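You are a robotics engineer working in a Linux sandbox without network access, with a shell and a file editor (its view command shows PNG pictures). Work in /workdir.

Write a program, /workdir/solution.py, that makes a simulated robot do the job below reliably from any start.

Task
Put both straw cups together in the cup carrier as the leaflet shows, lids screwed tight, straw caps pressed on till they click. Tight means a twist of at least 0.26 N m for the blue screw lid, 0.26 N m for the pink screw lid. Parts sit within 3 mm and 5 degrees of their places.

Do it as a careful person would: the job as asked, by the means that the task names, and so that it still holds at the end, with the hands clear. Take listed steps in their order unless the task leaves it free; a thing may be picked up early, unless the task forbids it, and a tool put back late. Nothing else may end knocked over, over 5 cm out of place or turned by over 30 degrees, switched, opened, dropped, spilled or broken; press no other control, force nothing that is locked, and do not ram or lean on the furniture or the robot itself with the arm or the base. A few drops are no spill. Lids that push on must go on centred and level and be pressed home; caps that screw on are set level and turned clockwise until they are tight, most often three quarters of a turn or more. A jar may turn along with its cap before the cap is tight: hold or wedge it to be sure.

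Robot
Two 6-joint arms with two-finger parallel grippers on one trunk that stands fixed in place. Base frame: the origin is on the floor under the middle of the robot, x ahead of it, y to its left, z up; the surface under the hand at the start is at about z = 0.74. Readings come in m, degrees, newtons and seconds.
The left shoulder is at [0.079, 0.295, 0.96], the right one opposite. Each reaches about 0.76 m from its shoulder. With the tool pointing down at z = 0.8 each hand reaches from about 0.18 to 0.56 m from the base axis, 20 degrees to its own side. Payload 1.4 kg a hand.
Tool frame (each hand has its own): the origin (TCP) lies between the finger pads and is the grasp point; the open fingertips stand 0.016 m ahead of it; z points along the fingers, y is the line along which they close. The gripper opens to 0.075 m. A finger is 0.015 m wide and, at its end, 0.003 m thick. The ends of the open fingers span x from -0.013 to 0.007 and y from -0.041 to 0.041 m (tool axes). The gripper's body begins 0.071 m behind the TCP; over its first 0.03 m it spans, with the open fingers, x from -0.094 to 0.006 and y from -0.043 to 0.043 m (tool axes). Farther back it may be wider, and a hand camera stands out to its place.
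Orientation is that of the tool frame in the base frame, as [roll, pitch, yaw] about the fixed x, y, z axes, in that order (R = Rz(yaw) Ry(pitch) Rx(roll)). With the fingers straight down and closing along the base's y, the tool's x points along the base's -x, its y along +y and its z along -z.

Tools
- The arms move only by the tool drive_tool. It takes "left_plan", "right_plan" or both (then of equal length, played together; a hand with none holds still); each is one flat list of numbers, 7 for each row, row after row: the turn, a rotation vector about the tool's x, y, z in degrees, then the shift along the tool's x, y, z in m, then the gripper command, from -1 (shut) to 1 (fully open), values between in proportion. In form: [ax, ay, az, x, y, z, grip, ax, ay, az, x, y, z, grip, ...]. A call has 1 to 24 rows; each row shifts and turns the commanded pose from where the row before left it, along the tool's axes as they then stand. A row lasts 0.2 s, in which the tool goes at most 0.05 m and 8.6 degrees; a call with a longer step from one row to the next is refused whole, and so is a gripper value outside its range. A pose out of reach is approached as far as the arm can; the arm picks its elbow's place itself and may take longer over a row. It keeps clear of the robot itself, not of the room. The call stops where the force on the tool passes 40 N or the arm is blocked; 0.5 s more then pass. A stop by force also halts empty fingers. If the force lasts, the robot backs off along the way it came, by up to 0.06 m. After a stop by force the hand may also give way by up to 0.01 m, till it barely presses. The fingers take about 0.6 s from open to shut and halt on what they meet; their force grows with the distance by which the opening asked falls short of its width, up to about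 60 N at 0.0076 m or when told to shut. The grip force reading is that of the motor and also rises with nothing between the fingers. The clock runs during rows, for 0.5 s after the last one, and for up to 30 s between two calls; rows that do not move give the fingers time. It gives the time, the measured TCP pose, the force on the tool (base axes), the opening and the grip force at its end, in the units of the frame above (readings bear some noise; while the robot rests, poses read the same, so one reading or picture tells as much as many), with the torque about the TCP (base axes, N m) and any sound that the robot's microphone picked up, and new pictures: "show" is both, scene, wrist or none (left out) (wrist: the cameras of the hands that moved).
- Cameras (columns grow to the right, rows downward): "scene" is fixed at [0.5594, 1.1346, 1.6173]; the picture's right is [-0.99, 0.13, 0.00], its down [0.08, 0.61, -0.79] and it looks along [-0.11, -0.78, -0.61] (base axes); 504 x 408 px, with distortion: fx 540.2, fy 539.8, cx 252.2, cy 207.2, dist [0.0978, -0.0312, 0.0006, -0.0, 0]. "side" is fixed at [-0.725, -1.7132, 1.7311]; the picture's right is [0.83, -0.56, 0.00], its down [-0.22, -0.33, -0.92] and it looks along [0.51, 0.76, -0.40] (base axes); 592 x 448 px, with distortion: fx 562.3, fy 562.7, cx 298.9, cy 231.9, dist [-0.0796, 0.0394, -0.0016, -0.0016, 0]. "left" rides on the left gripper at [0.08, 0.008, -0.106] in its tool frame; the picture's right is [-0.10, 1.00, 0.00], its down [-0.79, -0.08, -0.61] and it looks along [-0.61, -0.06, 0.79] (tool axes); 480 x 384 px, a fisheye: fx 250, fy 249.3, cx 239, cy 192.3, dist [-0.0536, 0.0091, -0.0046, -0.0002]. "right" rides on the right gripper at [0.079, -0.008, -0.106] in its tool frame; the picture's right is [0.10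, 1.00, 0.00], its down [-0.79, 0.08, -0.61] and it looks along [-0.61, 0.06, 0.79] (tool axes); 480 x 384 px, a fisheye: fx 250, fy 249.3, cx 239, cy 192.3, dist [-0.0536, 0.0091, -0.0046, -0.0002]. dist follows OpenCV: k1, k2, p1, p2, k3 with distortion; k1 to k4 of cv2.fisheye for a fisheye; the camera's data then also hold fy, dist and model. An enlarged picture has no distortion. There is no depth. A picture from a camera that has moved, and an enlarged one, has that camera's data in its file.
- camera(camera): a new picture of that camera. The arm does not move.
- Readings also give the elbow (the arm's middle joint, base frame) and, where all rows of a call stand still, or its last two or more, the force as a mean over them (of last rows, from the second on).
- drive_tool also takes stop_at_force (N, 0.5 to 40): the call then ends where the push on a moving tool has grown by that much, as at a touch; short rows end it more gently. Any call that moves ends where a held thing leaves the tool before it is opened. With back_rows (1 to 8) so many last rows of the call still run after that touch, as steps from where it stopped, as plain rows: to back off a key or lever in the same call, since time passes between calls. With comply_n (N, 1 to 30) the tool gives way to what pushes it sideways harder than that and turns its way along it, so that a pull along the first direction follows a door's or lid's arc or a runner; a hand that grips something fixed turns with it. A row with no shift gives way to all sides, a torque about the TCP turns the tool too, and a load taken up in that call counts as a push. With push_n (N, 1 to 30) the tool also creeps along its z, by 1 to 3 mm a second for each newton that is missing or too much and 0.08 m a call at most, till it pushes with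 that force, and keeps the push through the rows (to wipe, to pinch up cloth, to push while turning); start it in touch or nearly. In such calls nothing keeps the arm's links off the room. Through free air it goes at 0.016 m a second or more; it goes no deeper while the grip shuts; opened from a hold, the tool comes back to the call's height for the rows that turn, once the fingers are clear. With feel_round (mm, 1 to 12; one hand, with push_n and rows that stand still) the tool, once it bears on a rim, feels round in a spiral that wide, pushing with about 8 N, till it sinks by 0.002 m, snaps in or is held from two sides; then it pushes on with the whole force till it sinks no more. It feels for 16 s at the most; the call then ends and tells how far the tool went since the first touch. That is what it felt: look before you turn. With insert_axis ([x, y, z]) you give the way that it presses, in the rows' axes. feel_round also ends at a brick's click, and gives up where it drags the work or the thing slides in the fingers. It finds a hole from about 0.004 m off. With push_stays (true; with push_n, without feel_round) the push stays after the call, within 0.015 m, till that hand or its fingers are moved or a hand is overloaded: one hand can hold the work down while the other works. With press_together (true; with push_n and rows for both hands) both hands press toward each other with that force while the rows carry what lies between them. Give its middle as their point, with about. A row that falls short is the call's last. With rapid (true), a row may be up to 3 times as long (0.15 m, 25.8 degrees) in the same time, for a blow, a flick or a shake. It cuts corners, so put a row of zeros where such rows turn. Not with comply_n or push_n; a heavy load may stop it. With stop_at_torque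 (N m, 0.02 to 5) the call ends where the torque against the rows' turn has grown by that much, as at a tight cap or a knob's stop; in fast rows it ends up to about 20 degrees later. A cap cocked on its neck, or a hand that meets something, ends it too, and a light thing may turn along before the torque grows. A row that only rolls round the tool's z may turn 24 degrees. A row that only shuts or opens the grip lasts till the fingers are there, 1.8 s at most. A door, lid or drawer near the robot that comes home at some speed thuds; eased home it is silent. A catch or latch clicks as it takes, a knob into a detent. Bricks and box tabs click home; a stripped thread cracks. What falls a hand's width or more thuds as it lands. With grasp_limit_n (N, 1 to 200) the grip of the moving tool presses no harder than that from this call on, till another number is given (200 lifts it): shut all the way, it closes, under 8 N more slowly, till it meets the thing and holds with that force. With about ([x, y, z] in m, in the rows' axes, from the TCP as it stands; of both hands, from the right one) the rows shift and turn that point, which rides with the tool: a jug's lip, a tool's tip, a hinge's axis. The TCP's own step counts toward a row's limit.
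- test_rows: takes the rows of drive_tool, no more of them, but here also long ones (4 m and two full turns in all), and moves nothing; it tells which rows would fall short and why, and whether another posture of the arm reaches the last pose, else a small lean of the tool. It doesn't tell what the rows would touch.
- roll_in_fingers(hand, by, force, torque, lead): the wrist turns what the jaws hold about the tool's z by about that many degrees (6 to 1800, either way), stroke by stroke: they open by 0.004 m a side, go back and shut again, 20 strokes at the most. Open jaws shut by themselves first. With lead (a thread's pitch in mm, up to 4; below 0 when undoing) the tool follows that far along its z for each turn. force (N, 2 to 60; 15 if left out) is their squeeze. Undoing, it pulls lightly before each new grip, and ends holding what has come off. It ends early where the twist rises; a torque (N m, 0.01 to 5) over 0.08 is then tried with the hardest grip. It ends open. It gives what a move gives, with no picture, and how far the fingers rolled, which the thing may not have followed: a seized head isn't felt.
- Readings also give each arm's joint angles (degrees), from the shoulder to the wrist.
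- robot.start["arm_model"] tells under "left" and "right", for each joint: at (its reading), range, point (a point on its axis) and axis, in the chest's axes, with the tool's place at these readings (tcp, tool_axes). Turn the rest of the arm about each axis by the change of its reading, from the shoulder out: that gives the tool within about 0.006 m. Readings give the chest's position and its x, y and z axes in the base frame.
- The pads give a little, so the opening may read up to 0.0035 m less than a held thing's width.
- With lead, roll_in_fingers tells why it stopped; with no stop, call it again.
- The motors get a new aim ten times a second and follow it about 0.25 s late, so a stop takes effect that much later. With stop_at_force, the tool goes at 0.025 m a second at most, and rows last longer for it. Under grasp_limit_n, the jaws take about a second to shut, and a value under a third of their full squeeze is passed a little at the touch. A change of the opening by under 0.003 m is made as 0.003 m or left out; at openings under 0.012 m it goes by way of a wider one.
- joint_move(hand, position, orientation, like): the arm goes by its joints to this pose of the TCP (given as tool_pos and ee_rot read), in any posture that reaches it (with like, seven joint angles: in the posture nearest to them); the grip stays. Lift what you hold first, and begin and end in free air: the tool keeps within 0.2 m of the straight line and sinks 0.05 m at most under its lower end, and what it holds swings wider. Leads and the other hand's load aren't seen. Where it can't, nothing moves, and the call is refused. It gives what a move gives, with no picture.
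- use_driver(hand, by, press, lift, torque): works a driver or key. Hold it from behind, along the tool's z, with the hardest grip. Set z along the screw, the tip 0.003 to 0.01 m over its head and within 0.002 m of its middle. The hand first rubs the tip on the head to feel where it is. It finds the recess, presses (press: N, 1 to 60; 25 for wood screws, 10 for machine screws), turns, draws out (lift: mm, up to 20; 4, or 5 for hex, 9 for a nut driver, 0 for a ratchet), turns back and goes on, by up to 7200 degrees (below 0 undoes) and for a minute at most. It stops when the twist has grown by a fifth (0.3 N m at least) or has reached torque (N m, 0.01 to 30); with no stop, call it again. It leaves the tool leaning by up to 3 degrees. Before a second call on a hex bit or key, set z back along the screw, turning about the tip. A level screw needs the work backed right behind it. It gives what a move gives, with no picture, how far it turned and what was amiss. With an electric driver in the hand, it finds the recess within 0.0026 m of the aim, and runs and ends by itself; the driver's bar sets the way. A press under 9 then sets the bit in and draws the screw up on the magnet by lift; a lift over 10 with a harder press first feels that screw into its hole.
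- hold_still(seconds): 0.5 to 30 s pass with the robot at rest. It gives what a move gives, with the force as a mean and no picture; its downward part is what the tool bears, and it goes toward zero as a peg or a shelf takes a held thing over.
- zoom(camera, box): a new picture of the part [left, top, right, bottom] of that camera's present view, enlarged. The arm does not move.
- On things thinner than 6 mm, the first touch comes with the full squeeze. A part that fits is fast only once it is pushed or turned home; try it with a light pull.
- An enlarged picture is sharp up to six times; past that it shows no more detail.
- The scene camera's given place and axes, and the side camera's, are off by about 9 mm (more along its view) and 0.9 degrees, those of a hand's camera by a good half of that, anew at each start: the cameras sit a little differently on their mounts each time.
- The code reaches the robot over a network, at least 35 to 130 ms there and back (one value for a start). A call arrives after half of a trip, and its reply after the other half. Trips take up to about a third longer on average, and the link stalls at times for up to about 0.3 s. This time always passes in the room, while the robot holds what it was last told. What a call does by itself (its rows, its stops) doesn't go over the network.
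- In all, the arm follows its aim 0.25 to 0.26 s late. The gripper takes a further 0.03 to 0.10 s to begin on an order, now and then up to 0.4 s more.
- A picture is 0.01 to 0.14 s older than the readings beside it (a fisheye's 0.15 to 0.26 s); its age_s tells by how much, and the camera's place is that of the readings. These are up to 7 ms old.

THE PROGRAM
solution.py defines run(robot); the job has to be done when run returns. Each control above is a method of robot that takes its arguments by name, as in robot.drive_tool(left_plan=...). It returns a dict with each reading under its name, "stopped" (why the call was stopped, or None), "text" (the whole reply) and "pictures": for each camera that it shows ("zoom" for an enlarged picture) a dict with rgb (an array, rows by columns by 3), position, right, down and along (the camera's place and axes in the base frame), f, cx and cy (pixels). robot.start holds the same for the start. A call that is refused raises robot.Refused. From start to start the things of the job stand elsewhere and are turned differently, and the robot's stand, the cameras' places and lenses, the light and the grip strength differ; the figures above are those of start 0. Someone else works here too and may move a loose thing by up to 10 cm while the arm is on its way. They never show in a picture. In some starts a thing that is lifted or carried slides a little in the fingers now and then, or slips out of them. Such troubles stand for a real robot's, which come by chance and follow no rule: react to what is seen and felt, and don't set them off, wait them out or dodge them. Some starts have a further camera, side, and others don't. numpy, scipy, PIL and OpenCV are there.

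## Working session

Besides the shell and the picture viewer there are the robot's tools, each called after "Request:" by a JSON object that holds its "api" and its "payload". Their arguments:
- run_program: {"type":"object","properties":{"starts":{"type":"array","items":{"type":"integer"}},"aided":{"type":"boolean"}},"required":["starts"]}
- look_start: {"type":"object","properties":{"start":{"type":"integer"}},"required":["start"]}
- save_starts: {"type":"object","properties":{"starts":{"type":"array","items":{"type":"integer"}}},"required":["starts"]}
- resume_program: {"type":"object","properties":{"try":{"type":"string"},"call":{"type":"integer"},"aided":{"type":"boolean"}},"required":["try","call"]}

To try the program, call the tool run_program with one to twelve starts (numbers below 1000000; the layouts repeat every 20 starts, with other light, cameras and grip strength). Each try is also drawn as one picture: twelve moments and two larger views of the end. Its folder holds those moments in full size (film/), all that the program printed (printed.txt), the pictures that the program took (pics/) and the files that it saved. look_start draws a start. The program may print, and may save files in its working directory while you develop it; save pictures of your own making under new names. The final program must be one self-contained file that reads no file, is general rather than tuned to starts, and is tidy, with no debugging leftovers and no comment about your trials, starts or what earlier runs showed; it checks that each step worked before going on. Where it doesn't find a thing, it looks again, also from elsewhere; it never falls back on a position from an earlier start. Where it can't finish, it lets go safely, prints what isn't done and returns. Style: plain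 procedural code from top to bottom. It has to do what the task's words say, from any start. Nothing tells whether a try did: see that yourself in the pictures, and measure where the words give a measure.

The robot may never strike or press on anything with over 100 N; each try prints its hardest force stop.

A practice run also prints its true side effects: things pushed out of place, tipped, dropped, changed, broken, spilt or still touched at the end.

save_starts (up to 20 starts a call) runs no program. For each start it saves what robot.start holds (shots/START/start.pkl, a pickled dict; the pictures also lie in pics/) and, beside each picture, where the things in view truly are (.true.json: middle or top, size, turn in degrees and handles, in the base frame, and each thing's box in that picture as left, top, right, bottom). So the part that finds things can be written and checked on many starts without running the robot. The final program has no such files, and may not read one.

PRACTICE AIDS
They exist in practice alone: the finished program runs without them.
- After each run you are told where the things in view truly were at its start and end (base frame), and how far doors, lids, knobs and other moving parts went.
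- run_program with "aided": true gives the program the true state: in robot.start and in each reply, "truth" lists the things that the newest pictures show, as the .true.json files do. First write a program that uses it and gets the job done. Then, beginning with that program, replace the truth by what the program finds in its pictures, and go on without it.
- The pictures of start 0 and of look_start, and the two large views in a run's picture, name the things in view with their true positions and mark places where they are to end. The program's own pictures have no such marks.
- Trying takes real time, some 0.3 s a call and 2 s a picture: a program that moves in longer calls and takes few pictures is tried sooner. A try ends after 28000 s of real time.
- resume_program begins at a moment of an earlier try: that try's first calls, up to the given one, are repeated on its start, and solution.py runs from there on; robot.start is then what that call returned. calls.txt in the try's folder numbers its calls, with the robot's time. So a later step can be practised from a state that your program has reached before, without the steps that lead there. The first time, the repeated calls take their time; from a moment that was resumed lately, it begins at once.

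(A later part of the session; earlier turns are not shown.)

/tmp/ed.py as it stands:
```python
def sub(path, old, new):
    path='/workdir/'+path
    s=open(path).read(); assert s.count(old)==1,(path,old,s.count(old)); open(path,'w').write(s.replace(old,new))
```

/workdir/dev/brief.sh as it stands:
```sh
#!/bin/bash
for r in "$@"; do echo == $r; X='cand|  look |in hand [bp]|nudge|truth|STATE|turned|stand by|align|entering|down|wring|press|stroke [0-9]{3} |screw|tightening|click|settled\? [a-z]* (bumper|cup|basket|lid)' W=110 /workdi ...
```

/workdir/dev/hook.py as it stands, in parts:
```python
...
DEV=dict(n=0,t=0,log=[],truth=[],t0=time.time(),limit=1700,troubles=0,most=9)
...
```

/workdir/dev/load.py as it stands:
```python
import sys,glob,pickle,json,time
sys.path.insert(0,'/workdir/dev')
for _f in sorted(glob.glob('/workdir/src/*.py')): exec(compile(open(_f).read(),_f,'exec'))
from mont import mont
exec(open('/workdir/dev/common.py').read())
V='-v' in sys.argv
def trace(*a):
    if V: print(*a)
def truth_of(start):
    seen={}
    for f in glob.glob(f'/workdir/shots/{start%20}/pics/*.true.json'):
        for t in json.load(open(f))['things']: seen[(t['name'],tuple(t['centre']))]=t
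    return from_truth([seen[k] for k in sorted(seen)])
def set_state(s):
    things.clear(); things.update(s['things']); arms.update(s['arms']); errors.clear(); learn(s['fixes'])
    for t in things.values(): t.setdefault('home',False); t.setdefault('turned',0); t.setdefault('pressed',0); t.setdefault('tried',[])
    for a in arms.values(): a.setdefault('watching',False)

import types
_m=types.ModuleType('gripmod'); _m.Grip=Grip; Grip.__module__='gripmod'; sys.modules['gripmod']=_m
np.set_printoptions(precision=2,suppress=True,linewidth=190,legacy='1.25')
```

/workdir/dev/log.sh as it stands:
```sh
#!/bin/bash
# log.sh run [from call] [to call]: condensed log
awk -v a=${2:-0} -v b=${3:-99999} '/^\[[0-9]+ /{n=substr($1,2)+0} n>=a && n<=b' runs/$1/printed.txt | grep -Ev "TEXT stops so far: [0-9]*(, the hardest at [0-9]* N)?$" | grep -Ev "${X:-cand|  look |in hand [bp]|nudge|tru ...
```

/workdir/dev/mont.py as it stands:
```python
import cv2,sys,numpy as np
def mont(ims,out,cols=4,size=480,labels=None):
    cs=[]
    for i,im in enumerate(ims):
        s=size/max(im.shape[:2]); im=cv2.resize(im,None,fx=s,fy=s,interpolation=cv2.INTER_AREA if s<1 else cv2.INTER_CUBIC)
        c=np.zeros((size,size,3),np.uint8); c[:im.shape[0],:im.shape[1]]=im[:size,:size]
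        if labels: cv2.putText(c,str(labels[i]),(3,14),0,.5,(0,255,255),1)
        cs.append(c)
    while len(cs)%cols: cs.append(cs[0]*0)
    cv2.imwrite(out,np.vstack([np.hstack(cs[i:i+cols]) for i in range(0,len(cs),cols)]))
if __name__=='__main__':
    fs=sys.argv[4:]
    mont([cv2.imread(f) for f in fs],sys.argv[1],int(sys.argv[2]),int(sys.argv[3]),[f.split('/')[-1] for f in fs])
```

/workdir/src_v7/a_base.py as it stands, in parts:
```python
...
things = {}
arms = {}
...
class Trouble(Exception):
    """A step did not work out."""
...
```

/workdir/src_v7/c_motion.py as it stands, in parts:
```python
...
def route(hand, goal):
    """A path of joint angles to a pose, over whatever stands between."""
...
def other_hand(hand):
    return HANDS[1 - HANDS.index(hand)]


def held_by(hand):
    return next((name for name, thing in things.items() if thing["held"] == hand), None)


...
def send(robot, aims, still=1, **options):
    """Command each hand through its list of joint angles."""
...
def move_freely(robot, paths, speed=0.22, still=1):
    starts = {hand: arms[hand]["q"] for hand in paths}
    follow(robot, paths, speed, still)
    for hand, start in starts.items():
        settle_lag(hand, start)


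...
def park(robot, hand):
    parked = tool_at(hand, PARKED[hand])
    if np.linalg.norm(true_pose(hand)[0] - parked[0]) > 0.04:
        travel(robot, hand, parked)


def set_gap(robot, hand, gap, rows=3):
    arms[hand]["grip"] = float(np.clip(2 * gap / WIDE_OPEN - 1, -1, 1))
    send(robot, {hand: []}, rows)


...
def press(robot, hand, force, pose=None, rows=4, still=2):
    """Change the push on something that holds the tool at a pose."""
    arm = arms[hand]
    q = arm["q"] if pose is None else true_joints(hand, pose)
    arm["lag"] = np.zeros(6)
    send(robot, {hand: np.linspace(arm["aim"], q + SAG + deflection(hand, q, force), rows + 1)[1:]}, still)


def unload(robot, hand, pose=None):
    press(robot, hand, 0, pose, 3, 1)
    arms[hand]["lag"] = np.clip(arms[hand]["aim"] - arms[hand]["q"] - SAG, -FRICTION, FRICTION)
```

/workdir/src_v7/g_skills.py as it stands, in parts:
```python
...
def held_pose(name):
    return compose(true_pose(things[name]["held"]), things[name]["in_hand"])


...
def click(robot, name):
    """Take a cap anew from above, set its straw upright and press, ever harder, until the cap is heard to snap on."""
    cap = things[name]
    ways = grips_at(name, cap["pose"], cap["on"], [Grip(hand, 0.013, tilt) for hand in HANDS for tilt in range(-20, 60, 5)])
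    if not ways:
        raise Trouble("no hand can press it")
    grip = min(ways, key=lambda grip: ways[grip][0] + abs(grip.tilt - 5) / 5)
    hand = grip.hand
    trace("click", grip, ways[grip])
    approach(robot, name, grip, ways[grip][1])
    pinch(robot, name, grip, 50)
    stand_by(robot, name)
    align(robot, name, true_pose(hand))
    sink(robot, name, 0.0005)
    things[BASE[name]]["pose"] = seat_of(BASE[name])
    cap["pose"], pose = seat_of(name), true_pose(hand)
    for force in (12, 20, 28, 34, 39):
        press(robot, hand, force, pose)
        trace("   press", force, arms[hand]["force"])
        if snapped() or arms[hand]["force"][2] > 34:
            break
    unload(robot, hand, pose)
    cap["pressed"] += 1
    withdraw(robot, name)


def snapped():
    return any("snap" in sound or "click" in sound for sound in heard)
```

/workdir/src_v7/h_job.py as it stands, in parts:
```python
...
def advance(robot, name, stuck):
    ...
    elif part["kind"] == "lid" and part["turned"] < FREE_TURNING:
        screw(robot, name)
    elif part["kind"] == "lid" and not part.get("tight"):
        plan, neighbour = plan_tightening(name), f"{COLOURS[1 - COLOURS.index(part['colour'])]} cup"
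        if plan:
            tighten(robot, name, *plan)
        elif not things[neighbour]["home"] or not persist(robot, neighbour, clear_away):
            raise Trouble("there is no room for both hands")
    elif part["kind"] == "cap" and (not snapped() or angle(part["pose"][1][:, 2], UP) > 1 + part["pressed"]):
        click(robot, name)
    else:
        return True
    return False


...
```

Request:
{"api": "run_program", "payload": {"starts": [66,55], "aided": true}}

```text
start 66: the program ran to its end; ended at 859 s after 753 calls; force stops 0; side effects: none; picture: runs/027_start66/film.png
truly, at the start (base frame, m): cup carrier middle [0.32, -0.143, 0.748], turned -121.0 degrees; blue bumper middle [0.503, 0.133, 0.756], turned 116.0 degrees; blue cup middle [0.614, -0.022, 0.787], turned -85.0 degrees; fruit basket middle [0.304, 0.034, 0.779], turned -144.0 degrees; blue straw middle [0.532, -0.097, 0.81], turned 0.0 degrees; pink bumper middle [0.428, -0.318, 0.756], turned 32.0 degrees; pink cup middle [0.568, -0.269, 0.787], turned 7.0 degrees; fruit basket middle [0.467, -0.232, 0.779], turned -71.0 degrees; pink straw middle [0.532, -0.157, 0.81], turned 0.0 degrees; blue screw lid middle [0.41, 0.145, 0.755], turned 66.0 degrees; blue straw cap middle [0.59, 0.068, 0.749], turned -8.0 degrees; pink screw lid middle [0.613, -0.427, 0.755], turned 53.0 degrees; pink straw cap middle [0.487, -0.493, 0.749], turned -83.0 degrees; straw stand middle [0.532, -0.127, 0.76], turned -90.0 degrees
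truly, at the end (base frame, m): cup carrier middle [0.32, -0.143, 0.748], turned -122.0 degrees; blue bumper middle [0.348, -0.101, 0.761], turned 47.0 degrees; blue cup middle [0.348, -0.101, 0.796], turned 135.0 degrees; fruit basket middle [0.297, -0.188, 0.812], turned 59.0 degrees; blue straw middle [0.347, -0.101, 0.842], turned 4.0 degrees; pink bumper middle [0.297, -0.189, 0.761], turned 94.0 degrees; pink cup middle [0.297, -0.189, 0.796], turned -57.0 degrees; fruit basket middle [0.348, -0.1, 0.812], turned 178.0 degrees; pink straw middle [0.297, -0.189, 0.842], turned 12.0 degrees; blue screw lid middle [0.348, -0.101, 0.846], turned -156.0 degrees; blue straw cap middle [0.348, -0.101, 0.903], turned -165.0 degrees; pink screw lid middle [0.297, -0.189, 0.846], turned -92.0 degrees; pink straw cap middle [0.299, -0.187, 0.903], turned -72.0 degrees
-0.  -0.1 -0.6 -0.3 -1. ] carrier:333/0.9 stand:119/0.9 bbumper:120/0.6 pbumper:96/0.4 bcup:148/0.8 pcup:86/1.0 blid:119/0.8 plid:175/0.9 pcap:54/0.8 
[728 830s]   look r innov [-0.  -0.2  0.  -0.6 -0.1 -0.8] carrier:219/1.0 stand:63/0.9 bbumper:57/0.2 pbumper:58/0.3 bcup:16/0.3 blid:31/0.9 plid:74/0.8 pcap:22/0.9 
[730 837s] stand by left 59 (15.9, 0.34, 55, 79)
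[734 837s]    in hand pink cap 0.94 [17] 0 0
[734 837s]   look r innov [-0.1  0.2  0.1  0.7  0.1  0.2] carrier:214/0.9 stand:71/0.9 bbumper:54/0.4 pbumper:58/0.4 bcup:29/0.9 blid:21/0.8 plid:118/0.7 pcap:17/0.9 
[734 837s]   look l innov [ 0.2 -0.1  0.2 -0.1  2.4  0.2] carrier:109/0.9 stand:61/0.7 pbumper:60/0.5 pcup:45/0.8 blid:71/0.8 plid:186/0.9 pstraw:28/0.9 bcap:37/1.0 pcap:21/0.6 
[734 837s] align pink cap [-3.15  4.73 -1.91] 7.2 in hand [-2.57  0.39  7.54]
        truth pink screw lid [0.297, -0.189] z0.831 yaw -92 t0 | pink straw [0.298, -0.19] z0.776 yaw 12 t8 | pink straw cap [0.293, -0.183] z0.889 yaw -72 t8
[735 840s]    nudge [-0.77  0.46  3.57] [-0.16  0.   -0.11  0.    0.    0.  ]
[736 840s]    nudge [-0.37  0.62  4.07] [-0.15  0.    0.    0.    0.    0.  ]
[737 841s]    nudge [ 0.51 -0.09  4.26] [0.   0.   0.   0.09 0.09 0.  ]
[742 842s]   look r innov [ 0.1 -0.   0.2  0.2  0.  -0.3] carrier:207/1.0 stand:56/0.9 bbumper:37/0.5 pbumper:56/0.3 bcup:53/0.9 blid:27/1.0 plid:128/0.9 pstraw:24/0.6 pcap:17/0.9 
[742 842s]   look l innov [-0.1 -0.1  0.1 -0.2 -0.  -0.3] carrier:103/0.9 stand:60/0.8 pbumper:60/0.3 pcup:37/0.6 blid:70/0.8 plid:175/0.9 pstraw:56/0.4 bcap:36/1.0 pcap:21/1.0 
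[742 842s] align pink cap [0.23 0.31 3.72] 0.4 in hand [-2.6   0.39  7.59]
        truth pink screw lid [0.297, -0.189] z0.831 yaw -92 t0 | pink straw [0.298, -0.19] z0.782 yaw 12 t2 | pink straw cap [0.299, -0.188] z0.896 yaw -72 t2
[744 846s]    press 12 [2.1 1.  9. ]
[751 850s]   look r innov [ 0.1  0.   0.  -0.2  0.1  0.1] carrier:221/1.0 stand:68/0.8 bbumper:70/0.5 pbumper:55/0.3 bcup:104/0.8 blid:65/0.9 plid:138/0.8 pstraw:11/0.7 pcap:58/0.8 
[751 850s]   look l innov [ 0.  -0.1  0.  -0.9  0.5  0.5] carrier:104/0.9 stand:60/0.8 pbumper:61/0.5 pcup:19/0.9 blid:69/0.9 plid:158/1.0 pstraw:32/0.9 bcap:29/1.0 pcap:72/1.0 
[751 850s] STATE pink cap False
        truth pink straw cap [0.299, -0.187] z0.89 yaw -72 t3
[751 850s] settled? pink cap [-0.07 -0.11  0.01] 0.0 2.8
[751 850s] STATE pink cap True
        truth pink straw cap [0.299, -0.187] z0.89 yaw -72 t3
Both cups are together.
[753 859s] real 4512

start 55: the program ran to its end; ended at 858 s after 749 calls; force stops 0; side effects: none; picture: runs/027_start55/film.png
truly, at the start (base frame, m): cup carrier middle [0.401, 0.116, 0.748], turned 118.0 degrees; blue bumper middle [0.442, 0.39, 0.756], turned 2.0 degrees; blue cup middle [0.391, 0.28, 0.787], turned 92.0 degrees; fruit basket middle [0.671, 0.123, 0.779], turned 171.0 degrees; blue straw middle [0.578, 0.034, 0.81], turned -29.0 degrees; pink bumper middle [0.38, -0.115, 0.756], turned 108.0 degrees; pink cup middle [0.506, -0.191, 0.787], turned -113.0 degrees; fruit basket middle [0.683, 0.035, 0.779], turned 153.0 degrees; pink straw middle [0.55, -0.019, 0.81], turned -29.0 degrees; blue screw lid middle [0.537, 0.282, 0.755], turned -66.0 degrees; blue straw cap middle [0.595, 0.505, 0.749], turned -130.0 degrees; pink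 screw lid middle [0.66, -0.129, 0.755], turned 69.0 degrees; pink straw cap middle [0.509, -0.279, 0.749], turned 122.0 degrees; straw stand middle [0.564, 0.008, 0.76], turned -119.0 degrees
truly, at the end (base frame, m): cup carrier middle [0.4, 0.112, 0.748], turned 119.0 degrees; blue bumper middle [0.423, 0.064, 0.761], turned -54.0 degrees; blue cup middle [0.423, 0.064, 0.796], turned -63.0 degrees; fruit basket middle [0.423, 0.065, 0.812], turned 26.0 degrees; blue straw middle [0.422, 0.064, 0.842], turned -26.0 degrees; pink bumper middle [0.373, 0.156, 0.761], turned 106.0 degrees; pink cup middle [0.374, 0.156, 0.796], turned 167.0 degrees; fruit basket middle [0.374, 0.156, 0.812], turned 45.0 degrees; pink straw middle [0.373, 0.156, 0.842], turned 3.0 degrees; blue screw lid middle [0.423, 0.064, 0.846], turned 40.0 degrees; blue straw cap middle [0.423, 0.064, 0.903], turned 152.0 degrees; pink screw lid middle [0.374, 0.156, 0.846], turned -107.0 degrees; pink straw cap middle [0.374, 0.156, 0.903], turned -120.0 degrees
l innov [-0.3 -0.   0.3 -0.4 -0.  -1.2] carrier:333/1.0 stand:91/0.8 bbumper:120/0.5 pbumper:99/0.4 bcup:148/0.8 pcup:74/0.9 blid:106/0.9 plid:179/0.8 pcap:53/0.8 
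[723 829s]   look l innov [-0.1 -0.3 -0.2 -0.1 -1.6  0.8] carrier:166/0.9 stand:64/0.9 bbumper:58/0.3 pbumper:55/0.3 bcup:16/0.4 blid:33/0.9 plid:72/0.9 pcap:22/0.8 
[725 835s] stand by right 60 (14.4, 0.28, 67, 73)
[729 835s]    in hand pink cap 0.94 [16] 0 0
[729 835s]   look l innov [ 0.1 -0.1  0.  -0.7 -0.3 -0.1] carrier:150/0.9 stand:21/1.0 bbumper:45/0.4 pbumper:55/0.3 bcup:57/0.9 blid:26/0.9 plid:134/0.9 pstraw:17/0.6 pcap:16/0.9 
[729 835s]   look r innov [-0.1  0.1 -0.1 -0.8  1.4  0.5] stand:31/0.9 pcup:20/0.6 blid:69/1.0 plid:159/0.9 bstraw:14/1.0 pstraw:46/0.8 bcap:34/1.0 pcap:42/0.6 
[729 835s] align pink cap [ 0.76  0.43 -0.61] 1.9 in hand [-0.2   0.16  6.72]
        truth pink screw lid [0.374, 0.156] z0.831 yaw -107 t0 | pink straw [0.374, 0.157] z0.777 yaw 3 t1 | pink straw cap [0.374, 0.156] z0.892 yaw -120 t1
[730 837s]    nudge [0.35 0.88 3.85] [ 0.    0.    0.    0.   -0.29  0.  ]
[731 838s]    nudge [0.37 0.58 3.74] [ 0.    0.    0.    0.   -0.21  0.  ]
[732 839s]    nudge [-0.4  -0.41  3.46] [ 0.    0.    0.    0.    0.   -0.57]
[737 840s]   look l innov [ 0.  -0.3  0.2 -0.1 -0.4  0. ] carrier:149/1.0 stand:21/1.0 bbumper:47/0.6 pbumper:56/0.4 bcup:51/0.9 blid:26/0.9 plid:133/0.8 pstraw:23/0.9 pcap:16/1.0 
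[737 840s]   look r innov [-0.1 -0.  -0.1 -0.6  0.6  0.1] stand:31/0.8 pcup:21/0.5 blid:70/1.0 plid:159/0.9 bstraw:14/1.0 pstraw:62/0.7 bcap:34/1.0 pcap:42/0.7 
[737 840s] align pink cap [-0.01 -0.55  3.96] 0.6 in hand [-0.11  0.17  6.58]
        truth pink screw lid [0.374, 0.156] z0.831 yaw -107 t0 | pink straw [0.374, 0.156] z0.777 yaw 3 t1 | pink straw cap [0.375, 0.155] z0.896 yaw -120 t1
[740 845s]    TEXT heard: snap
[740 845s]    press 12 [-2.   1.6  7.5]
[747 849s]   look l innov [-0.1 -0.2  0.2  0.3  0.7 -1. ] carrier:215/0.8 stand:43/0.9 bbumper:86/0.5 pbumper:53/0.3 bcup:105/0.9 blid:53/0.9 plid:135/0.8 pcap:53/0.8 
[747 849s]   look r innov [-0.   0.1 -0.1  0.6  0.3  0. ] stand:31/0.9 pcup:21/0.7 blid:68/1.0 plid:149/0.9 bstraw:14/1.0 pstraw:42/0.8 bcap:34/0.9 pcap:76/0.8 
[747 849s] STATE pink cap False
        truth pink straw cap [0.374, 0.156] z0.891 yaw -120 t1
[747 849s] settled? pink cap [-0.1   0.09 -0.06] 0.0 0.7
[747 849s] STATE pink cap True
        truth pink straw cap [0.374, 0.156] z0.891 yaw -120 t1
Both cups are together.
[749 858s] real 4399
```

```bash
cd /workdir; dev/brief.sh 027_start66 027_start55 | cut -c1-150
```

```text
== 027_start66
[15 12s] plan blue bumper 0.0 'left', 0.025, tilt=15) -15 None
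[43 68s] plan pink bumper 0.2 'right', 0.025, tilt=-10) -45 None
[81 107s] plan blue cup 2.1 'left', 0.066, tilt=45) -30 None
[114 142s] plan pink cup 0.4 'right', 0.066, tilt=20) 0 None
[148 178s] plan blue basket 0.0 'right', 0.075, tilt=10) 15 None
[177 206s] plan pink basket 0.0 'right', 0.075, tilt=10) 60 None
[204 232s] plan blue lid 3.0 'left', 0.012, tilt=20) -30 None
[283 361s] stroke 5 0.55
[290 373s] plan pink lid 3.5 'right', 0.012, tilt=30) -15 None
[378 502s] stroke 5 0.66
[385 514s] plan blue straw 0.6 'right', 0.1262, tilt=30) 30 None
[448 559s] settled? blue straw [-0.48  0.05 -0.09] 0.4 0.4
[448 559s] plan pink straw 0.3 'right', 0.1262, tilt=20) 15 None
[527 616s] settled? pink straw [-0.79 -0.08  0.08] 0.6 0.6
[532 628s] plan blue cap 11.2 'left', 0.015, tilt=120) 0 [0.41 0.06 0.75]
[554 652s] plan blue cap 4.3 'left', 0.015, tilt=-50) -180 None
[604 692s] settled? blue cap [0.6  0.92 0.23] 1.7 1.3
[637 732s]    TEXT heard: snap
[644 736s] settled? blue cap [ 0.    0.49 -0.01] 0.0 0.4
[648 745s] plan pink cap 4.5 'right', 0.015, tilt=-50) -180 None
[689 784s] settled? pink cap [ 0.24 -0.56  0.64] 0.2 0.2
[715 817s]    TEXT heard: snap
[722 821s] settled? pink cap [-0.05  0.21  0.18] 0.0 6.8
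[751 850s] settled? pink cap [-0.07 -0.11  0.01] 0.0 2.8
Both cups are together.
[753 859s] real 4512
pink straw:5  pink basket:2  blue lid:2  blue bumper:2  pink bumper:4  pink cap:6  blue cup:2  blue straw:3  pink lid:4  blue cap:7  blue basket:2  pi
== 027_start55
[15 13s] plan blue bumper 0.0 'left', 0.025, tilt=10) 15 None
[43 68s] plan pink bumper 0.2 'left', 0.025, tilt=20) -45 None
[70 94s] plan blue cup 0.0 'left', 0.066, tilt=10) 0 None
[98 121s] plan pink cup 0.7 'right', 0.066, tilt=30) 15 None
[135 161s] plan blue basket 2.0 'left', 0.075, tilt=45) -15 None
[154 188s]    missing {'pink lid': (array([28]), 0.0)}
[159 192s]    missing {'pink lid': (array([32]), 0.0)}
[162 194s]    missing {'pink lid': (array([28]), 0.0)}
[165 197s]    missing {'pink lid': (array([38]), 0.16)}
[170 202s] plan pink basket 6.4 'left', 0.075, tilt=55) -45 None
[183 218s]    missing {'pink straw': (array([39]), 0.26)}
[196 228s]    missing {'pink straw': (array([33]), 0.0)}
[199 230s]    missing {'pink straw': (array([33]), 0.0)}
[202 232s]    missing {'pink straw': (array([33]), 0.0)}
[207 239s] plan blue lid 2.6 'left', 0.012, tilt=10) 0 None
[294 370s] stroke 7 0.65
[301 381s] plan pink lid 4.7 'right', 0.012, tilt=40) 15 None
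[307 392s]    missing {'stand': (array([47]), 0.28)}
[384 512s] stroke 5 0.6
[391 524s] plan blue straw 1.5 'left', 0.1262, tilt=40) -30 None
[471 581s] settled? blue straw [ 0.36  0.46 -0.  ] 0.2 0.2
[471 581s] plan pink straw 1.6 'right', 0.1262, tilt=40) 30 None
[537 636s] settled? pink straw [-0.21  0.86 -0.05] 1.1 1.1
[542 648s] plan blue cap 10.7 'left', 0.015, tilt=120) 0 [0.44 0.34 0.75]
[565 676s] plan blue cap 2.9 'left', 0.015, tilt=60) 0 None
[619 720s] settled? blue cap [-0.11 -0.01  0.85] 0.9 1.1
[655 754s]    TEXT heard: snap
[662 758s] settled? blue cap [ 0.13 -0.11 -0.03] 0.0 0.5
[667 771s] plan pink cap 4.8 'right', 0.015, tilt=80) 0 None
[716 814s] settled? pink cap [0.84 0.96 1.09] 1.7 1.5
[740 845s]    TEXT heard: snap
[747 849s] settled? pink cap [-0.1   0.09 -0.06] 0.0 0.7
Both cups are together.
[749 858s] real 4399
pink straw:3  pink basket:4  blue lid:2  blue bumper:2  pink bumper:2  pink cap:5  blue cup:2  blue straw:5  pink lid:3  blue cap:8  blue basket:3  pi
```

View /workdir/runs/027_start66/film.png

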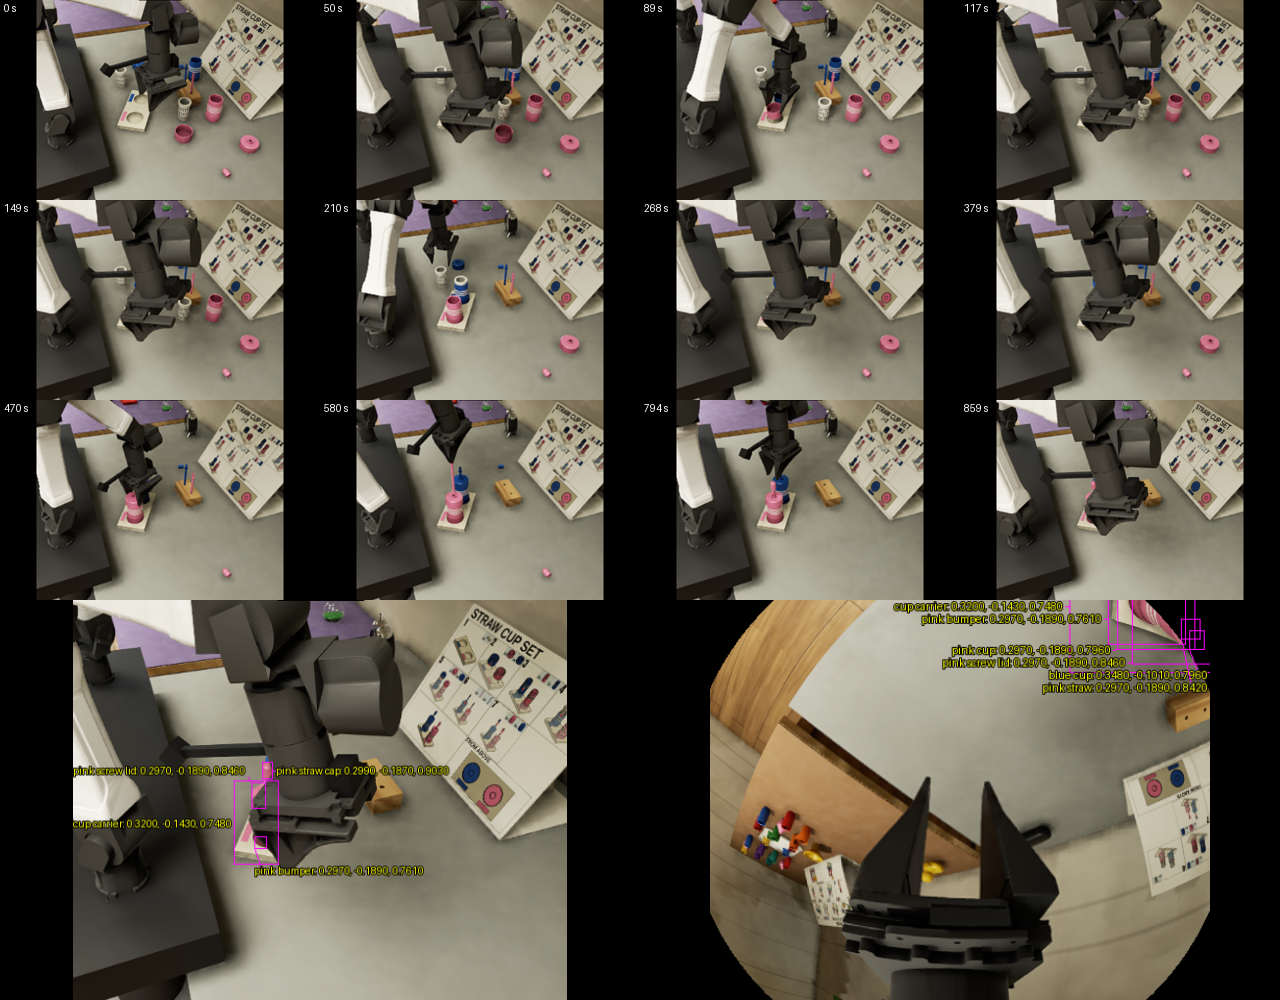

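```bash
cd /workdir; X='nudge|in hand [bp]' W=200 dev/log.sh 027_start66 689 751 | cut -c1-200; python3 - <<'EOF'
exec(open('/workdir/dev/load.py').read())
L=pickle.load(open('/workdir/runs/027_start66/log.pkl','rb'))
for n,name,r,aim in L:
    if (708<=n<=720 or 742<=n<=749) and name=='drive_tool': print(n,r['time_s'],r['right_tool_pos'],r['right_ee_rot'],r['right_finger_gap'],r['right_ft_force'],r.get('heard'))
EOF
```

```text
[689 784s]   look r innov [ 0.  -0.2  0.1 -0.2  0.3 -0.7] carrier:185/0.8 stand:106/0.8 bbumper:73/0.4 bcup:24/0.9 blid:72/0.9 plid:74/0.9 bcap:22/1.0 pcap:42/1.0 
[689 784s]   look l innov [-0.1 -0.1  0.  -0.4 -0.2 -0.6] stand:39/0.9 pcup:14/0.7 blid:56/0.9 plid:125/1.0 bstraw:14/1.0 pstraw:49/0.9 bcap:35/0.9 pcap:75/1.0 
[689 784s] STATE pink cap False
        truth pink straw cap [0.297, -0.189] z0.892 yaw -71 t0
[689 784s] settled? pink cap [ 0.24 -0.56  0.64] 0.2 0.2
[689 784s] click 'right', 0.013, tilt=5) (0.022467389538309412, 30)
[693 794s]   look r innov [ 0.2 -0.1 -0.2 -1.3 -0.8 -0.6] carrier:318/0.9 stand:105/0.8 bbumper:94/0.5 pbumper:95/0.4 bcup:150/0.8 pcup:81/1.0 blid:116/0.9 plid:176/0.9 pstraw:15/0.9 pcap:55/0.9 
[695 796s]   look r innov [ 0.1 -0.3  0.1 -1.2 -0.2 -0.5] carrier:209/1.0 stand:60/1.0 bbumper:47/0.3 pbumper:58/0.4 bcup:16/0.4 blid:36/0.9 plid:71/0.9 pcap:22/1.0 
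[698 804s] stand by left 70 (14.0, 0.28, 67, 80)
[702 804s]   look r innov [ 0.1 -0.1  0.3 -0.6  0.1 -0.2] carrier:202/0.9 stand:56/0.9 bbumper:34/0.5 pbumper:57/0.4 bcup:55/0.9 blid:26/1.0 plid:127/0.9 pstraw:18/0.8 pcap:19/0.9 
[702 804s]   look l innov [ 0.1  0.1 -0.1 -0.6  0.9  1. ] stand:56/1.0 pcup:16/0.7 blid:55/0.9 plid:158/1.0 bstraw:14/1.0 pstraw:39/0.9 bcap:32/1.0 pcap:20/0.7 
[702 804s] align pink cap [-0.09  1.06 -0.33] 1.0
        truth pink screw lid [0.296, -0.188] z0.831 yaw -93 t0 | pink straw [0.296, -0.188] z0.777 yaw 15 t1 | pink straw cap [0.296, -0.188] z0.892 yaw -70 t0
[710 809s]   look r innov [ 0.  -0.  -0.   0.1 -0.4 -0.2] carrier:207/1.0 stand:56/0.9 bbumper:35/0.5 pbumper:57/0.4 bcup:54/0.9 blid:27/0.9 plid:129/0.9 pstraw:26/0.7 pcap:18/0.9 
[710 809s]   look l innov [ 0.1 -0.  -0.  -0.2  0.3 -0.1] stand:57/1.0 pcup:15/0.7 blid:55/1.0 plid:157/1.0 bstraw:14/1.0 pstraw:63/0.9 bcap:32/1.0 pcap:19/0.7 
[710 809s] align pink cap [-0.4  -0.07  4.11] 0.1
        truth pink screw lid [0.296, -0.188] z0.831 yaw -93 t0 | pink straw [0.297, -0.189] z0.777 yaw 14 t0 | pink straw cap [0.297, -0.188] z0.896 yaw -71 t1
[713 813s]    press 12 [-1.7 -0.6  8.1]
[714 815s]    press 20 [-0.6  0.9 17.8]
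[715 817s]    TEXT heard: snap
[715 817s]    press 28 [-1.  -0.5 26.6]
[722 821s]   look r innov [ 0.1 -0.1  0.1 -0.6 -1.2  0.3] carrier:237/1.0 stand:70/0.8 bbumper:44/0.5 pbumper:54/0.4 bcup:87/0.8 blid:65/0.9 plid:136/0.6 pstraw:13/0.8 pcap:55/0.8 
[722 821s]   look l innov [-0.   0.  -0.  -0.8  0.9  0.5] stand:57/0.9 pcup:16/0.6 blid:55/1.0 plid:146/1.0 bstraw:14/1.0 pstraw:35/1.0 bcap:32/1.0 pcap:72/0.9 
[722 821s] STATE pink cap False
        truth pink straw cap [0.294, -0.184] z0.889 yaw -74 t7
[722 821s] settled? pink cap [-0.05  0.21  0.18] 0.0 6.8
[722 821s] click 'right', 0.013, tilt=5) (0.023966473057432644, 30)
[726 828s]   look r innov [ 0.1 -0.  -0.1 -0.6 -0.3 -1. ] carrier:333/0.9 stand:119/0.9 bbumper:120/0.6 pbumper:96/0.4 bcup:148/0.8 pcup:86/1.0 blid:119/0.8 plid:175/0.9 pcap:54/0.8 
[728 830s]   look r innov [-0.  -0.2  0.  -0.6 -0.1 -0.8] carrier:219/1.0 stand:63/0.9 bbumper:57/0.2 pbumper:58/0.3 bcup:16/0.3 blid:31/0.9 plid:74/0.8 pcap:22/0.9 
[730 837s] stand by left 59 (15.9, 0.34, 55, 79)
[734 837s]   look r innov [-0.1  0.2  0.1  0.7  0.1  0.2] carrier:214/0.9 stand:71/0.9 bbumper:54/0.4 pbumper:58/0.4 bcup:29/0.9 blid:21/0.8 plid:118/0.7 pcap:17/0.9 
[734 837s]   look l innov [ 0.2 -0.1  0.2 -0.1  2.4  0.2] carrier:109/0.9 stand:61/0.7 pbumper:60/0.5 pcup:45/0.8 blid:71/0.8 plid:186/0.9 pstraw:28/0.9 bcap:37/1.0 pcap:21/0.6 
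[734 837s] align pink cap [-3.15  4.73 -1.91] 7.2
        truth pink screw lid [0.297, -0.189] z0.831 yaw -92 t0 | pink straw [0.298, -0.19] z0.776 yaw 12 t8 | pink straw cap [0.293, -0.183] z0.889 yaw -72 t8
[742 842s]   look r innov [ 0.1 -0.   0.2  0.2  0.  -0.3] carrier:207/1.0 stand:56/0.9 bbumper:37/0.5 pbumper:56/0.3 bcup:53/0.9 blid:27/1.0 plid:128/0.9 pstraw:24/0.6 pcap:17/0.9 
[742 842s]   look l innov [-0.1 -0.1  0.1 -0.2 -0.  -0.3] carrier:103/0.9 stand:60/0.8 pbumper:60/0.3 pcup:37/0.6 blid:70/0.8 plid:175/0.9 pstraw:56/0.4 bcap:36/1.0 pcap:21/1.0 
[742 842s] align pink cap [0.23 0.31 3.72] 0.4
        truth pink screw lid [0.297, -0.189] z0.831 yaw -92 t0 | pink straw [0.298, -0.19] z0.782 yaw 12 t2 | pink straw cap [0.299, -0.188] z0.896 yaw -72 t2
[744 846s]    press 12 [2.1 1.  9. ]
[751 850s]   look r innov [ 0.1  0.   0.  -0.2  0.1  0.1] carrier:221/1.0 stand:68/0.8 bbumper:70/0.5 pbumper:55/0.3 bcup:104/0.8 blid:65/0.9 plid:138/0.8 pstraw:11/0.7 pcap:58/0.8 
[751 850s]   look l innov [ 0.  -0.1  0.  -0.9  0.5  0.5] carrier:104/0.9 stand:60/0.8 pbumper:61/0.5 pcup:19/0.9 blid:69/0.9 plid:158/1.0 pstraw:32/0.9 bcap:29/1.0 pcap:72/1.0 
[751 850s] STATE pink cap False
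        truth pink straw cap [0.299, -0.187] z0.89 yaw -72 t3
[751 850s] settled? pink cap [-0.07 -0.11  0.01] 0.0 2.8
[751 850s] STATE pink cap True
        truth pink straw cap [0.299, -0.187] z0.89 yaw -72 t3
Both cups are together.
711 810.5 [0.2955, -0.1945, 0.9127] [177.1, -1.0, -152.3] 0.0167 [-4.5, -1.4, -2.4] None
712 811.5 [0.2958, -0.1947, 0.9118] [177.1, -1.2, -152.4] 0.0167 [-2.9, -1.7, -0.2] None
713 813.2 [0.2979, -0.1937, 0.9108] [177.3, -0.8, -152.3] 0.0167 [-1.7, -0.6, 8.1] None
714 815.0 [0.2994, -0.1943, 0.9101] [177.5, -0.6, -152.4] 0.0167 [-0.6, 0.9, 17.8] None
715 816.8 [0.2991, -0.194, 0.908] [177.6, -0.7, -152.3] 0.0167 [-1.0, -0.5, 26.6] snap
716 818.1 [0.2962, -0.1947, 0.9099] [177.3, -1.3, -152.4] 0.0167 [-0.8, -0.1, -2.5] None
717 819.5 [0.2967, -0.1943, 0.9105] [177.2, -1.1, -152.4] 0.0316 [0.3, 1.2, -1.7] None
718 821.0 [0.2976, -0.1937, 0.9494] [177.1, -0.1, -152.4] 0.0316 [-0.5, -0.3, -1.9] None
743 844.3 [0.2947, -0.1962, 0.9139] [177.7, -1.9, -152.6] 0.017 [-3.2, 0.5, -0.1] None
744 846.1 [0.2963, -0.1958, 0.9114] [177.8, -1.8, -152.6] 0.017 [2.1, 1.0, 9.0] None
745 847.4 [0.2955, -0.1955, 0.9126] [177.7, -1.7, -152.5] 0.017 [1.4, 0.8, -0.3] None
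746 848.8 [0.2957, -0.1957, 0.9126] [177.7, -1.7, -152.6] 0.0319 [1.8, 0.2, -1.0] None
747 850.4 [0.2963, -0.1964, 0.9501] [177.6, -1.0, -152.7] 0.0319 [0.0, 0.2, -1.7] None
```

```bash
cd /workdir; export OMP_NUM_THREADS=1 OPENBLAS_NUM_THREADS=1; python3 - <<'EOF'
exec(open('/tmp/ed.py').read())
sub('src/g_skills.py','''    for force in (12, 20, 28, 34, 39):
        press(robot, hand, force, pose)
        trace("   press", force, arms[hand]["force"])
        if snapped() or arms[hand]["force"][2] > 34:
            break
    unload(robot, hand, pose)
''','''    if not snapped():
        for force in (12, 20, 28, 34, 39):
            press(robot, hand, force, pose)
            trace("   press", force, arms[hand]["force"])
            if snapped() or arms[hand]["force"][2] > 34:
                break
        unload(robot, hand, pose)
''')
sub('src/h_job.py','UP) > 1 + part["pressed"])','UP) > 1.4 + 0.3 * part["pressed"])')
EOF
cat > dev/e15.py <<'EOF'

DEV.update(limit=1500,most=25)
DROP={}
_travel=travel
def travel(robot,hand,goal):
    name=held_by(hand)
    if not DROP:
        DROP.update(list=['blue bumper','pink cup','blue basket','pink lid','blue straw','pink cap'] if things['carrier']['pose'][0][1]>0 else ['blue cup','pink basket','blue lid','pink straw','blue cap'])
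        print('DROP',DROP)
    if name in DROP['list']:
        DROP['list'].remove(name)
        if arms[other_hand(hand)]['watching']: park(robot,other_hand(hand))
        path=route(hand,goal); move_freely(robot,{hand:path[:max(2,int(len(path)*0.3))]},still=1)
        trace('CHAOS drop',name,held_pose(name)[0]); g=arms[hand]['grip']
        set_gap(robot,hand,arms[hand]['gap']+0.02); arms[hand]['grip']=g; send(robot,{hand:[]},4)
        raise Trouble('chaos')
    _travel(robot,hand,goal)
EOF
dev/mk.sh dev/e15.py; python3 - <<'EOF'
exec(open('/workdir/dev/load.py').read())
for L in (0,1,4,7,8,9,10,16,18,19): print(L,truth_of(L)['carrier']['pose'][0])
EOF
head -5 runs/027_start66/calls.txt | cut -c1-300; ls runs/027_start66 | grep -v "^view\|^state" ; du -sh runs; df -h /workdir | tail -1
```

```text
0 [ 0.38 -0.09  0.74]
1 [0.41 0.04 0.74]
4 [ 0.31 -0.12  0.74]
7 [ 0.36 -0.06  0.74]
8 [0.35 0.   0.74]
9 [ 0.4  -0.1   0.74]
10 [0.45 0.11 0.74]
16 [ 0.45 -0.04  0.74]
18 [ 0.45 -0.01  0.74]
19 [ 0.45 -0.04  0.74]
1 1.8 s drive_tool
2 1.8 s camera
3 1.9 s camera
4 3.9 s drive_tool
5 3.9 s camera
calls.txt
film
film.png
log.pkl
pics
printed.txt
solution.py
5.2G	runs
/dev/vda        252G  6.9G   75G   9% /
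```

Request:
{"api": "run_program", "payload": {"starts": [70,49], "aided": true}}

```text
start 70: the program crashed; ended at 1504 s after 1158 calls; force stops 0; side effects: none; picture: runs/028_start70/film.png
truly, at the start (base frame, m): cup carrier middle [0.453, 0.11, 0.748], turned -96.0 degrees; blue bumper middle [0.311, 0.004, 0.756], turned 3.0 degrees; blue cup middle [0.663, 0.48, 0.787], turned -110.0 degrees; fruit basket middle [0.577, 0.316, 0.779], turned -176.0 degrees; blue straw middle [0.588, 0.036, 0.81], turned -14.0 degrees; pink bumper middle [0.326, 0.17, 0.756], turned 1.0 degrees; pink cup middle [0.429, -0.066, 0.787], turned 108.0 degrees; fruit basket middle [0.525, -0.166, 0.779], turned -138.0 degrees; pink straw middle [0.574, -0.022, 0.81], turned -14.0 degrees; blue screw lid middle [0.482, 0.313, 0.755], turned 103.0 degrees; blue straw cap middle [0.375, 0.294, 0.749], turned 128.0 degrees; pink screw lid middle [0.677, -0.147, 0.755], turned -131.0 degrees; pink straw cap middle [0.408, -0.154, 0.749], turned -51.0 degrees; straw stand middle [0.581, 0.007, 0.76], turned -104.0 degrees
truly, at the end (base frame, m): cup carrier middle [0.453, 0.11, 0.748], turned -96.0 degrees; blue bumper middle [0.462, 0.162, 0.761], turned 12.0 degrees; blue cup middle [0.462, 0.162, 0.796], turned -140.0 degrees; fruit basket middle [0.577, 0.316, 0.779], turned -176.0 degrees; blue straw middle [0.588, 0.036, 0.81], turned -14.0 degrees; pink bumper middle [0.45, 0.058, 0.761], turned 2.0 degrees; pink cup middle [0.023, -0.178, 0.072], turned 103.0 degrees; fruit basket middle [0.525, -0.166, 0.779], turned -138.0 degrees; pink straw middle [0.574, -0.022, 0.81], turned -14.0 degrees; blue screw lid middle [0.482, 0.313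, 0.755], turned 103.0 degrees; blue straw cap middle [0.375, 0.294, 0.749], turned 128.0 degrees; pink screw lid middle [0.677, -0.147, 0.755], turned -131.0 degrees; pink straw cap middle [0.408, -0.154, 0.749], turned -51.0 degrees; straw stand middle [0.581, 0.007, 0.76], turned -104.0 degrees
.  0. -1.] 0.34 [105]
[1142 1479s]   look r innov [-0.1  0.   0.3 -1.4  2.5 -0.5] carrier:197/1.0 stand:140/0.9 bbasket:132/0.5 blid:32/1.0 bcap:36/1.0 plid:25/0.9 bbumper:61/0.6 bstraw:174/0.8 pbumper:109/0.8 pstraw:193/0.8 bcup:104/0.7 LOST ['pink cup']
[1142 1479s]    cand pink cup
[1150 1488s]   look r innov [ 0.3 -0.   0.2  0.3  1.4 -0.5] carrier:183/0.9 stand:42/0.8 bbasket:95/0.7 blid:80/0.8 bcap:33/1.0 pbasket:141/0.9 plid:107/0.8 pcap:42/0.7 bbumper:62/0.5 pbumper:72/0.8 pstraw:12/0.8 bcup:98/0.9 LOST ['pink cup']
[1150 1488s]    cand pink cup None [ 0.66 -0.15  0.74] [ 0. -0.  1.] 0.26 [26]
[1154 1494s]   look l innov [ 0.2 -0.   0.1  0.3  0.2 -0.3] carrier:268/0.9 stand:100/0.9 bbasket:192/0.9 blid:206/0.9 pbasket:76/0.4 plid:97/0.7 bbumper:80/0.5 bstraw:81/1.0 pbumper:109/0.7 pstraw:70/0.8 bcup:106/0.8 LOST ['pink cup']
[1154 1494s]    cand pink cup None [0.43 0.11 0.74] [-0. -0.  1.] 0.39 [106]
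[1157 1498s]   look l innov [-0.   0.1 -0.1 -0.3 -0.4 -0.3] carrier:508/1.0 stand:129/0.9 bbasket:137/0.9 blid:70/0.8 pbasket:14/0.7 plid:95/0.7 pcap:35/0.8 bbumper:118/0.6 bstraw:81/1.0 pbumper:220/0.8 pstraw:76/0.7 bcup:320/0.8 LOST ['pink cup']
[1157 1498s]    cand pink cup
[1158 1504s] real 6805
Traceback (most recent call last):
  File "solution.py", line 2352, in run
    try: f(robot)
         ~^^^^^^^
  File "solution.py", line 2294, in run
    if BASE[name] in ["carrier", *done] and persist(robot, name, advance):
                                            ~~~~~~~^^^^^^^^^^^^^^^^^^^^^^
  File "solution.py", line 2266, in persist
    done, troubles = step(robot, name, troubles >= 3), 0
                     ~~~~^^^^^^^^^^^^^^^^^^^^^^^^^^^^
  File "solution.py", line 2214, in advance
    find(robot, other)
    ~~~~^^^^^^^^^^^^^^
  File "solution.py", line 1521, in find
    view = take_view(robot, hand, [(spot, EXTENT[thing["kind"]] + 0.025)])
  File "solution.py", line 1060, in take_view
    pictures = [robot.camera(camera=hand)["pictures"][hand]]
                ~~~~~~~~~~~~^^^^^^^^^^^^^
  File "solution.py", line 2331, in call
    if DEV['t']>DEV['limit'] or DEV['troubles']>DEV['most']: raise RuntimeError('dev limit')
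                                                             ^^^^^^^^^^^^^^^^^^^^^^^^^^^^^^^
RuntimeError: dev limit

start 49: the program crashed; ended at 1502 s after 1222 calls; force stops 0; side effects: none; picture: runs/028_start49/film.png
truly, at the start (base frame, m): cup carrier middle [0.4, -0.097, 0.748], turned 24.0 degrees; blue bumper middle [0.251, 0.07, 0.756], turned 156.0 degrees; blue cup middle [0.471, 0.126, 0.787], turned 91.0 degrees; fruit basket middle [0.58, 0.057, 0.779], turned -122.0 degrees; blue straw middle [0.614, -0.034, 0.81], turned -6.0 degrees; pink bumper middle [0.432, -0.276, 0.756], turned -108.0 degrees; pink cup middle [0.586, -0.182, 0.787], turned -1.0 degrees; fruit basket middle [0.479, -0.493, 0.779], turned -170.0 degrees; pink straw middle [0.609, -0.093, 0.81], turned -6.0 degrees; blue screw lid middle [0.36, 0.247, 0.755], turned 81.0 degrees; blue straw cap middle [0.394, 0.019, 0.749], turned 49.0 degrees; pink screw lid middle [0.655, -0.368, 0.755], turned 156.0 degrees; pink straw cap middle [0.508, -0.305, 0.749], turned 99.0 degrees; straw stand middle [0.612, -0.064, 0.76], turned -96.0 degrees
truly, at the end (base frame, m): cup carrier middle [0.396, -0.099, 0.748], turned 24.0 degrees; blue bumper middle [0.348, -0.118, 0.761], turned 96.0 degrees; blue cup middle [0.348, -0.119, 0.796], turned -61.0 degrees; fruit basket middle [0.348, -0.119, 0.812], turned 86.0 degrees; blue straw middle [0.348, -0.119, 0.842], turned -7.0 degrees; pink bumper middle [0.441, -0.074, 0.761], turned -169.0 degrees; pink cup middle [0.442, -0.075, 0.796], turned -111.0 degrees; fruit basket middle [0.442, -0.075, 0.812], turned 129.0 degrees; pink straw middle [0.57, -0.082, 0.805], turned 5.0 degrees; blue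 screw lid middle [0.348, -0.119, 0.846], turned -166.0 degrees; blue straw cap middle [0.394, 0.019, 0.749], turned 49.0 degrees; pink screw lid middle [0.442, -0.075, 0.846], turned -36.0 degrees; pink straw cap middle [0.508, -0.305, 0.749], turned 99.0 degrees
173/1.0 stand:44/0.6 bcap:34/1.0 pcap:37/0.7 bbumper:60/0.5 pbumper:60/0.4 bcup:19/0.3 pcup:24/0.9 blid:16/1.0 plid:86/0.8 LOST ['pink straw']
[1205 1481s]    cand pink straw
[1209 1486s]   look r innov [ 0.  -0.   0.   0.6  0.3 -0.4] pcap:30/0.8 LOST ['pink straw']
[1209 1486s]    cand pink straw
[1213 1492s]   look l innov [0. 0. 0. 0. 0. 0.]  LOST ['pink straw']
[1213 1492s]    cand pink straw
[1216 1494s]   look l innov [0. 0. 0. 0. 0. 0.]  LOST ['pink straw']
[1216 1494s]    cand pink straw
[1219 1496s]   look l innov [0. 0. 0. 0. 0. 0.]  LOST ['pink straw']
[1219 1496s]    cand pink straw
pink straw: the pink straw is nowhere to be seen
[1222 1502s] real 6716
Traceback (most recent call last):
  File "solution.py", line 2352, in run
    try: f(robot)
         ~^^^^^^^
  File "solution.py", line 2294, in run
    if BASE[name] in ["carrier", *done] and persist(robot, name, advance):
                                            ~~~~~~~^^^^^^^^^^^^^^^^^^^^^^
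  File "solution.py", line 2266, in persist
    done, troubles = step(robot, name, troubles >= 3), 0
                     ~~~~^^^^^^^^^^^^^^^^^^^^^^^^^^^^
  File "solution.py", line 2214, in advance
    find(robot, other)
    ~~~~^^^^^^^^^^^^^^
  File "solution.py", line 1519, in find
    travel(robot, hand, pose)
    ~~~~~~^^^^^^^^^^^^^^^^^^^
  File "solution.py", line 2387, in travel
    _travel(robot,hand,goal)
    ~~~~~~~^^^^^^^^^^^^^^^^^
  File "solution.py", line 958, in travel
    move_freely(robot, {hand: route(hand, goal)}, still=2)
    ~~~~~~~~~~~^^^^^^^^^^^^^^^^^^^^^^^^^^^^^^^^^^^^^^^^^^^
  File "solution.py", line 927, in move_freely
    follow(robot, paths, speed, still)
    ~~~~~~^^^^^^^^^^^^^^^^^^^^^^^^^^^^
  File "solution.py", line 903, in follow
    send(robot, aims, still)
    ~~~~^^^^^^^^^^^^^^^^^^^^
  File "solution.py", line 859, in send
    reply = robot.drive_tool(**{hand + "_plan": rows_through(series[first:first + 25], arms[hand]["grip"])
  File "solution.py", line 2331, in call
    if DEV['t']>DEV['limit'] or DEV['troubles']>DEV['most']: raise RuntimeError('dev limit')
                                                             ^^^^^^^^^^^^^^^^^^^^^^^^^^^^^^^
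RuntimeError: dev limit
```

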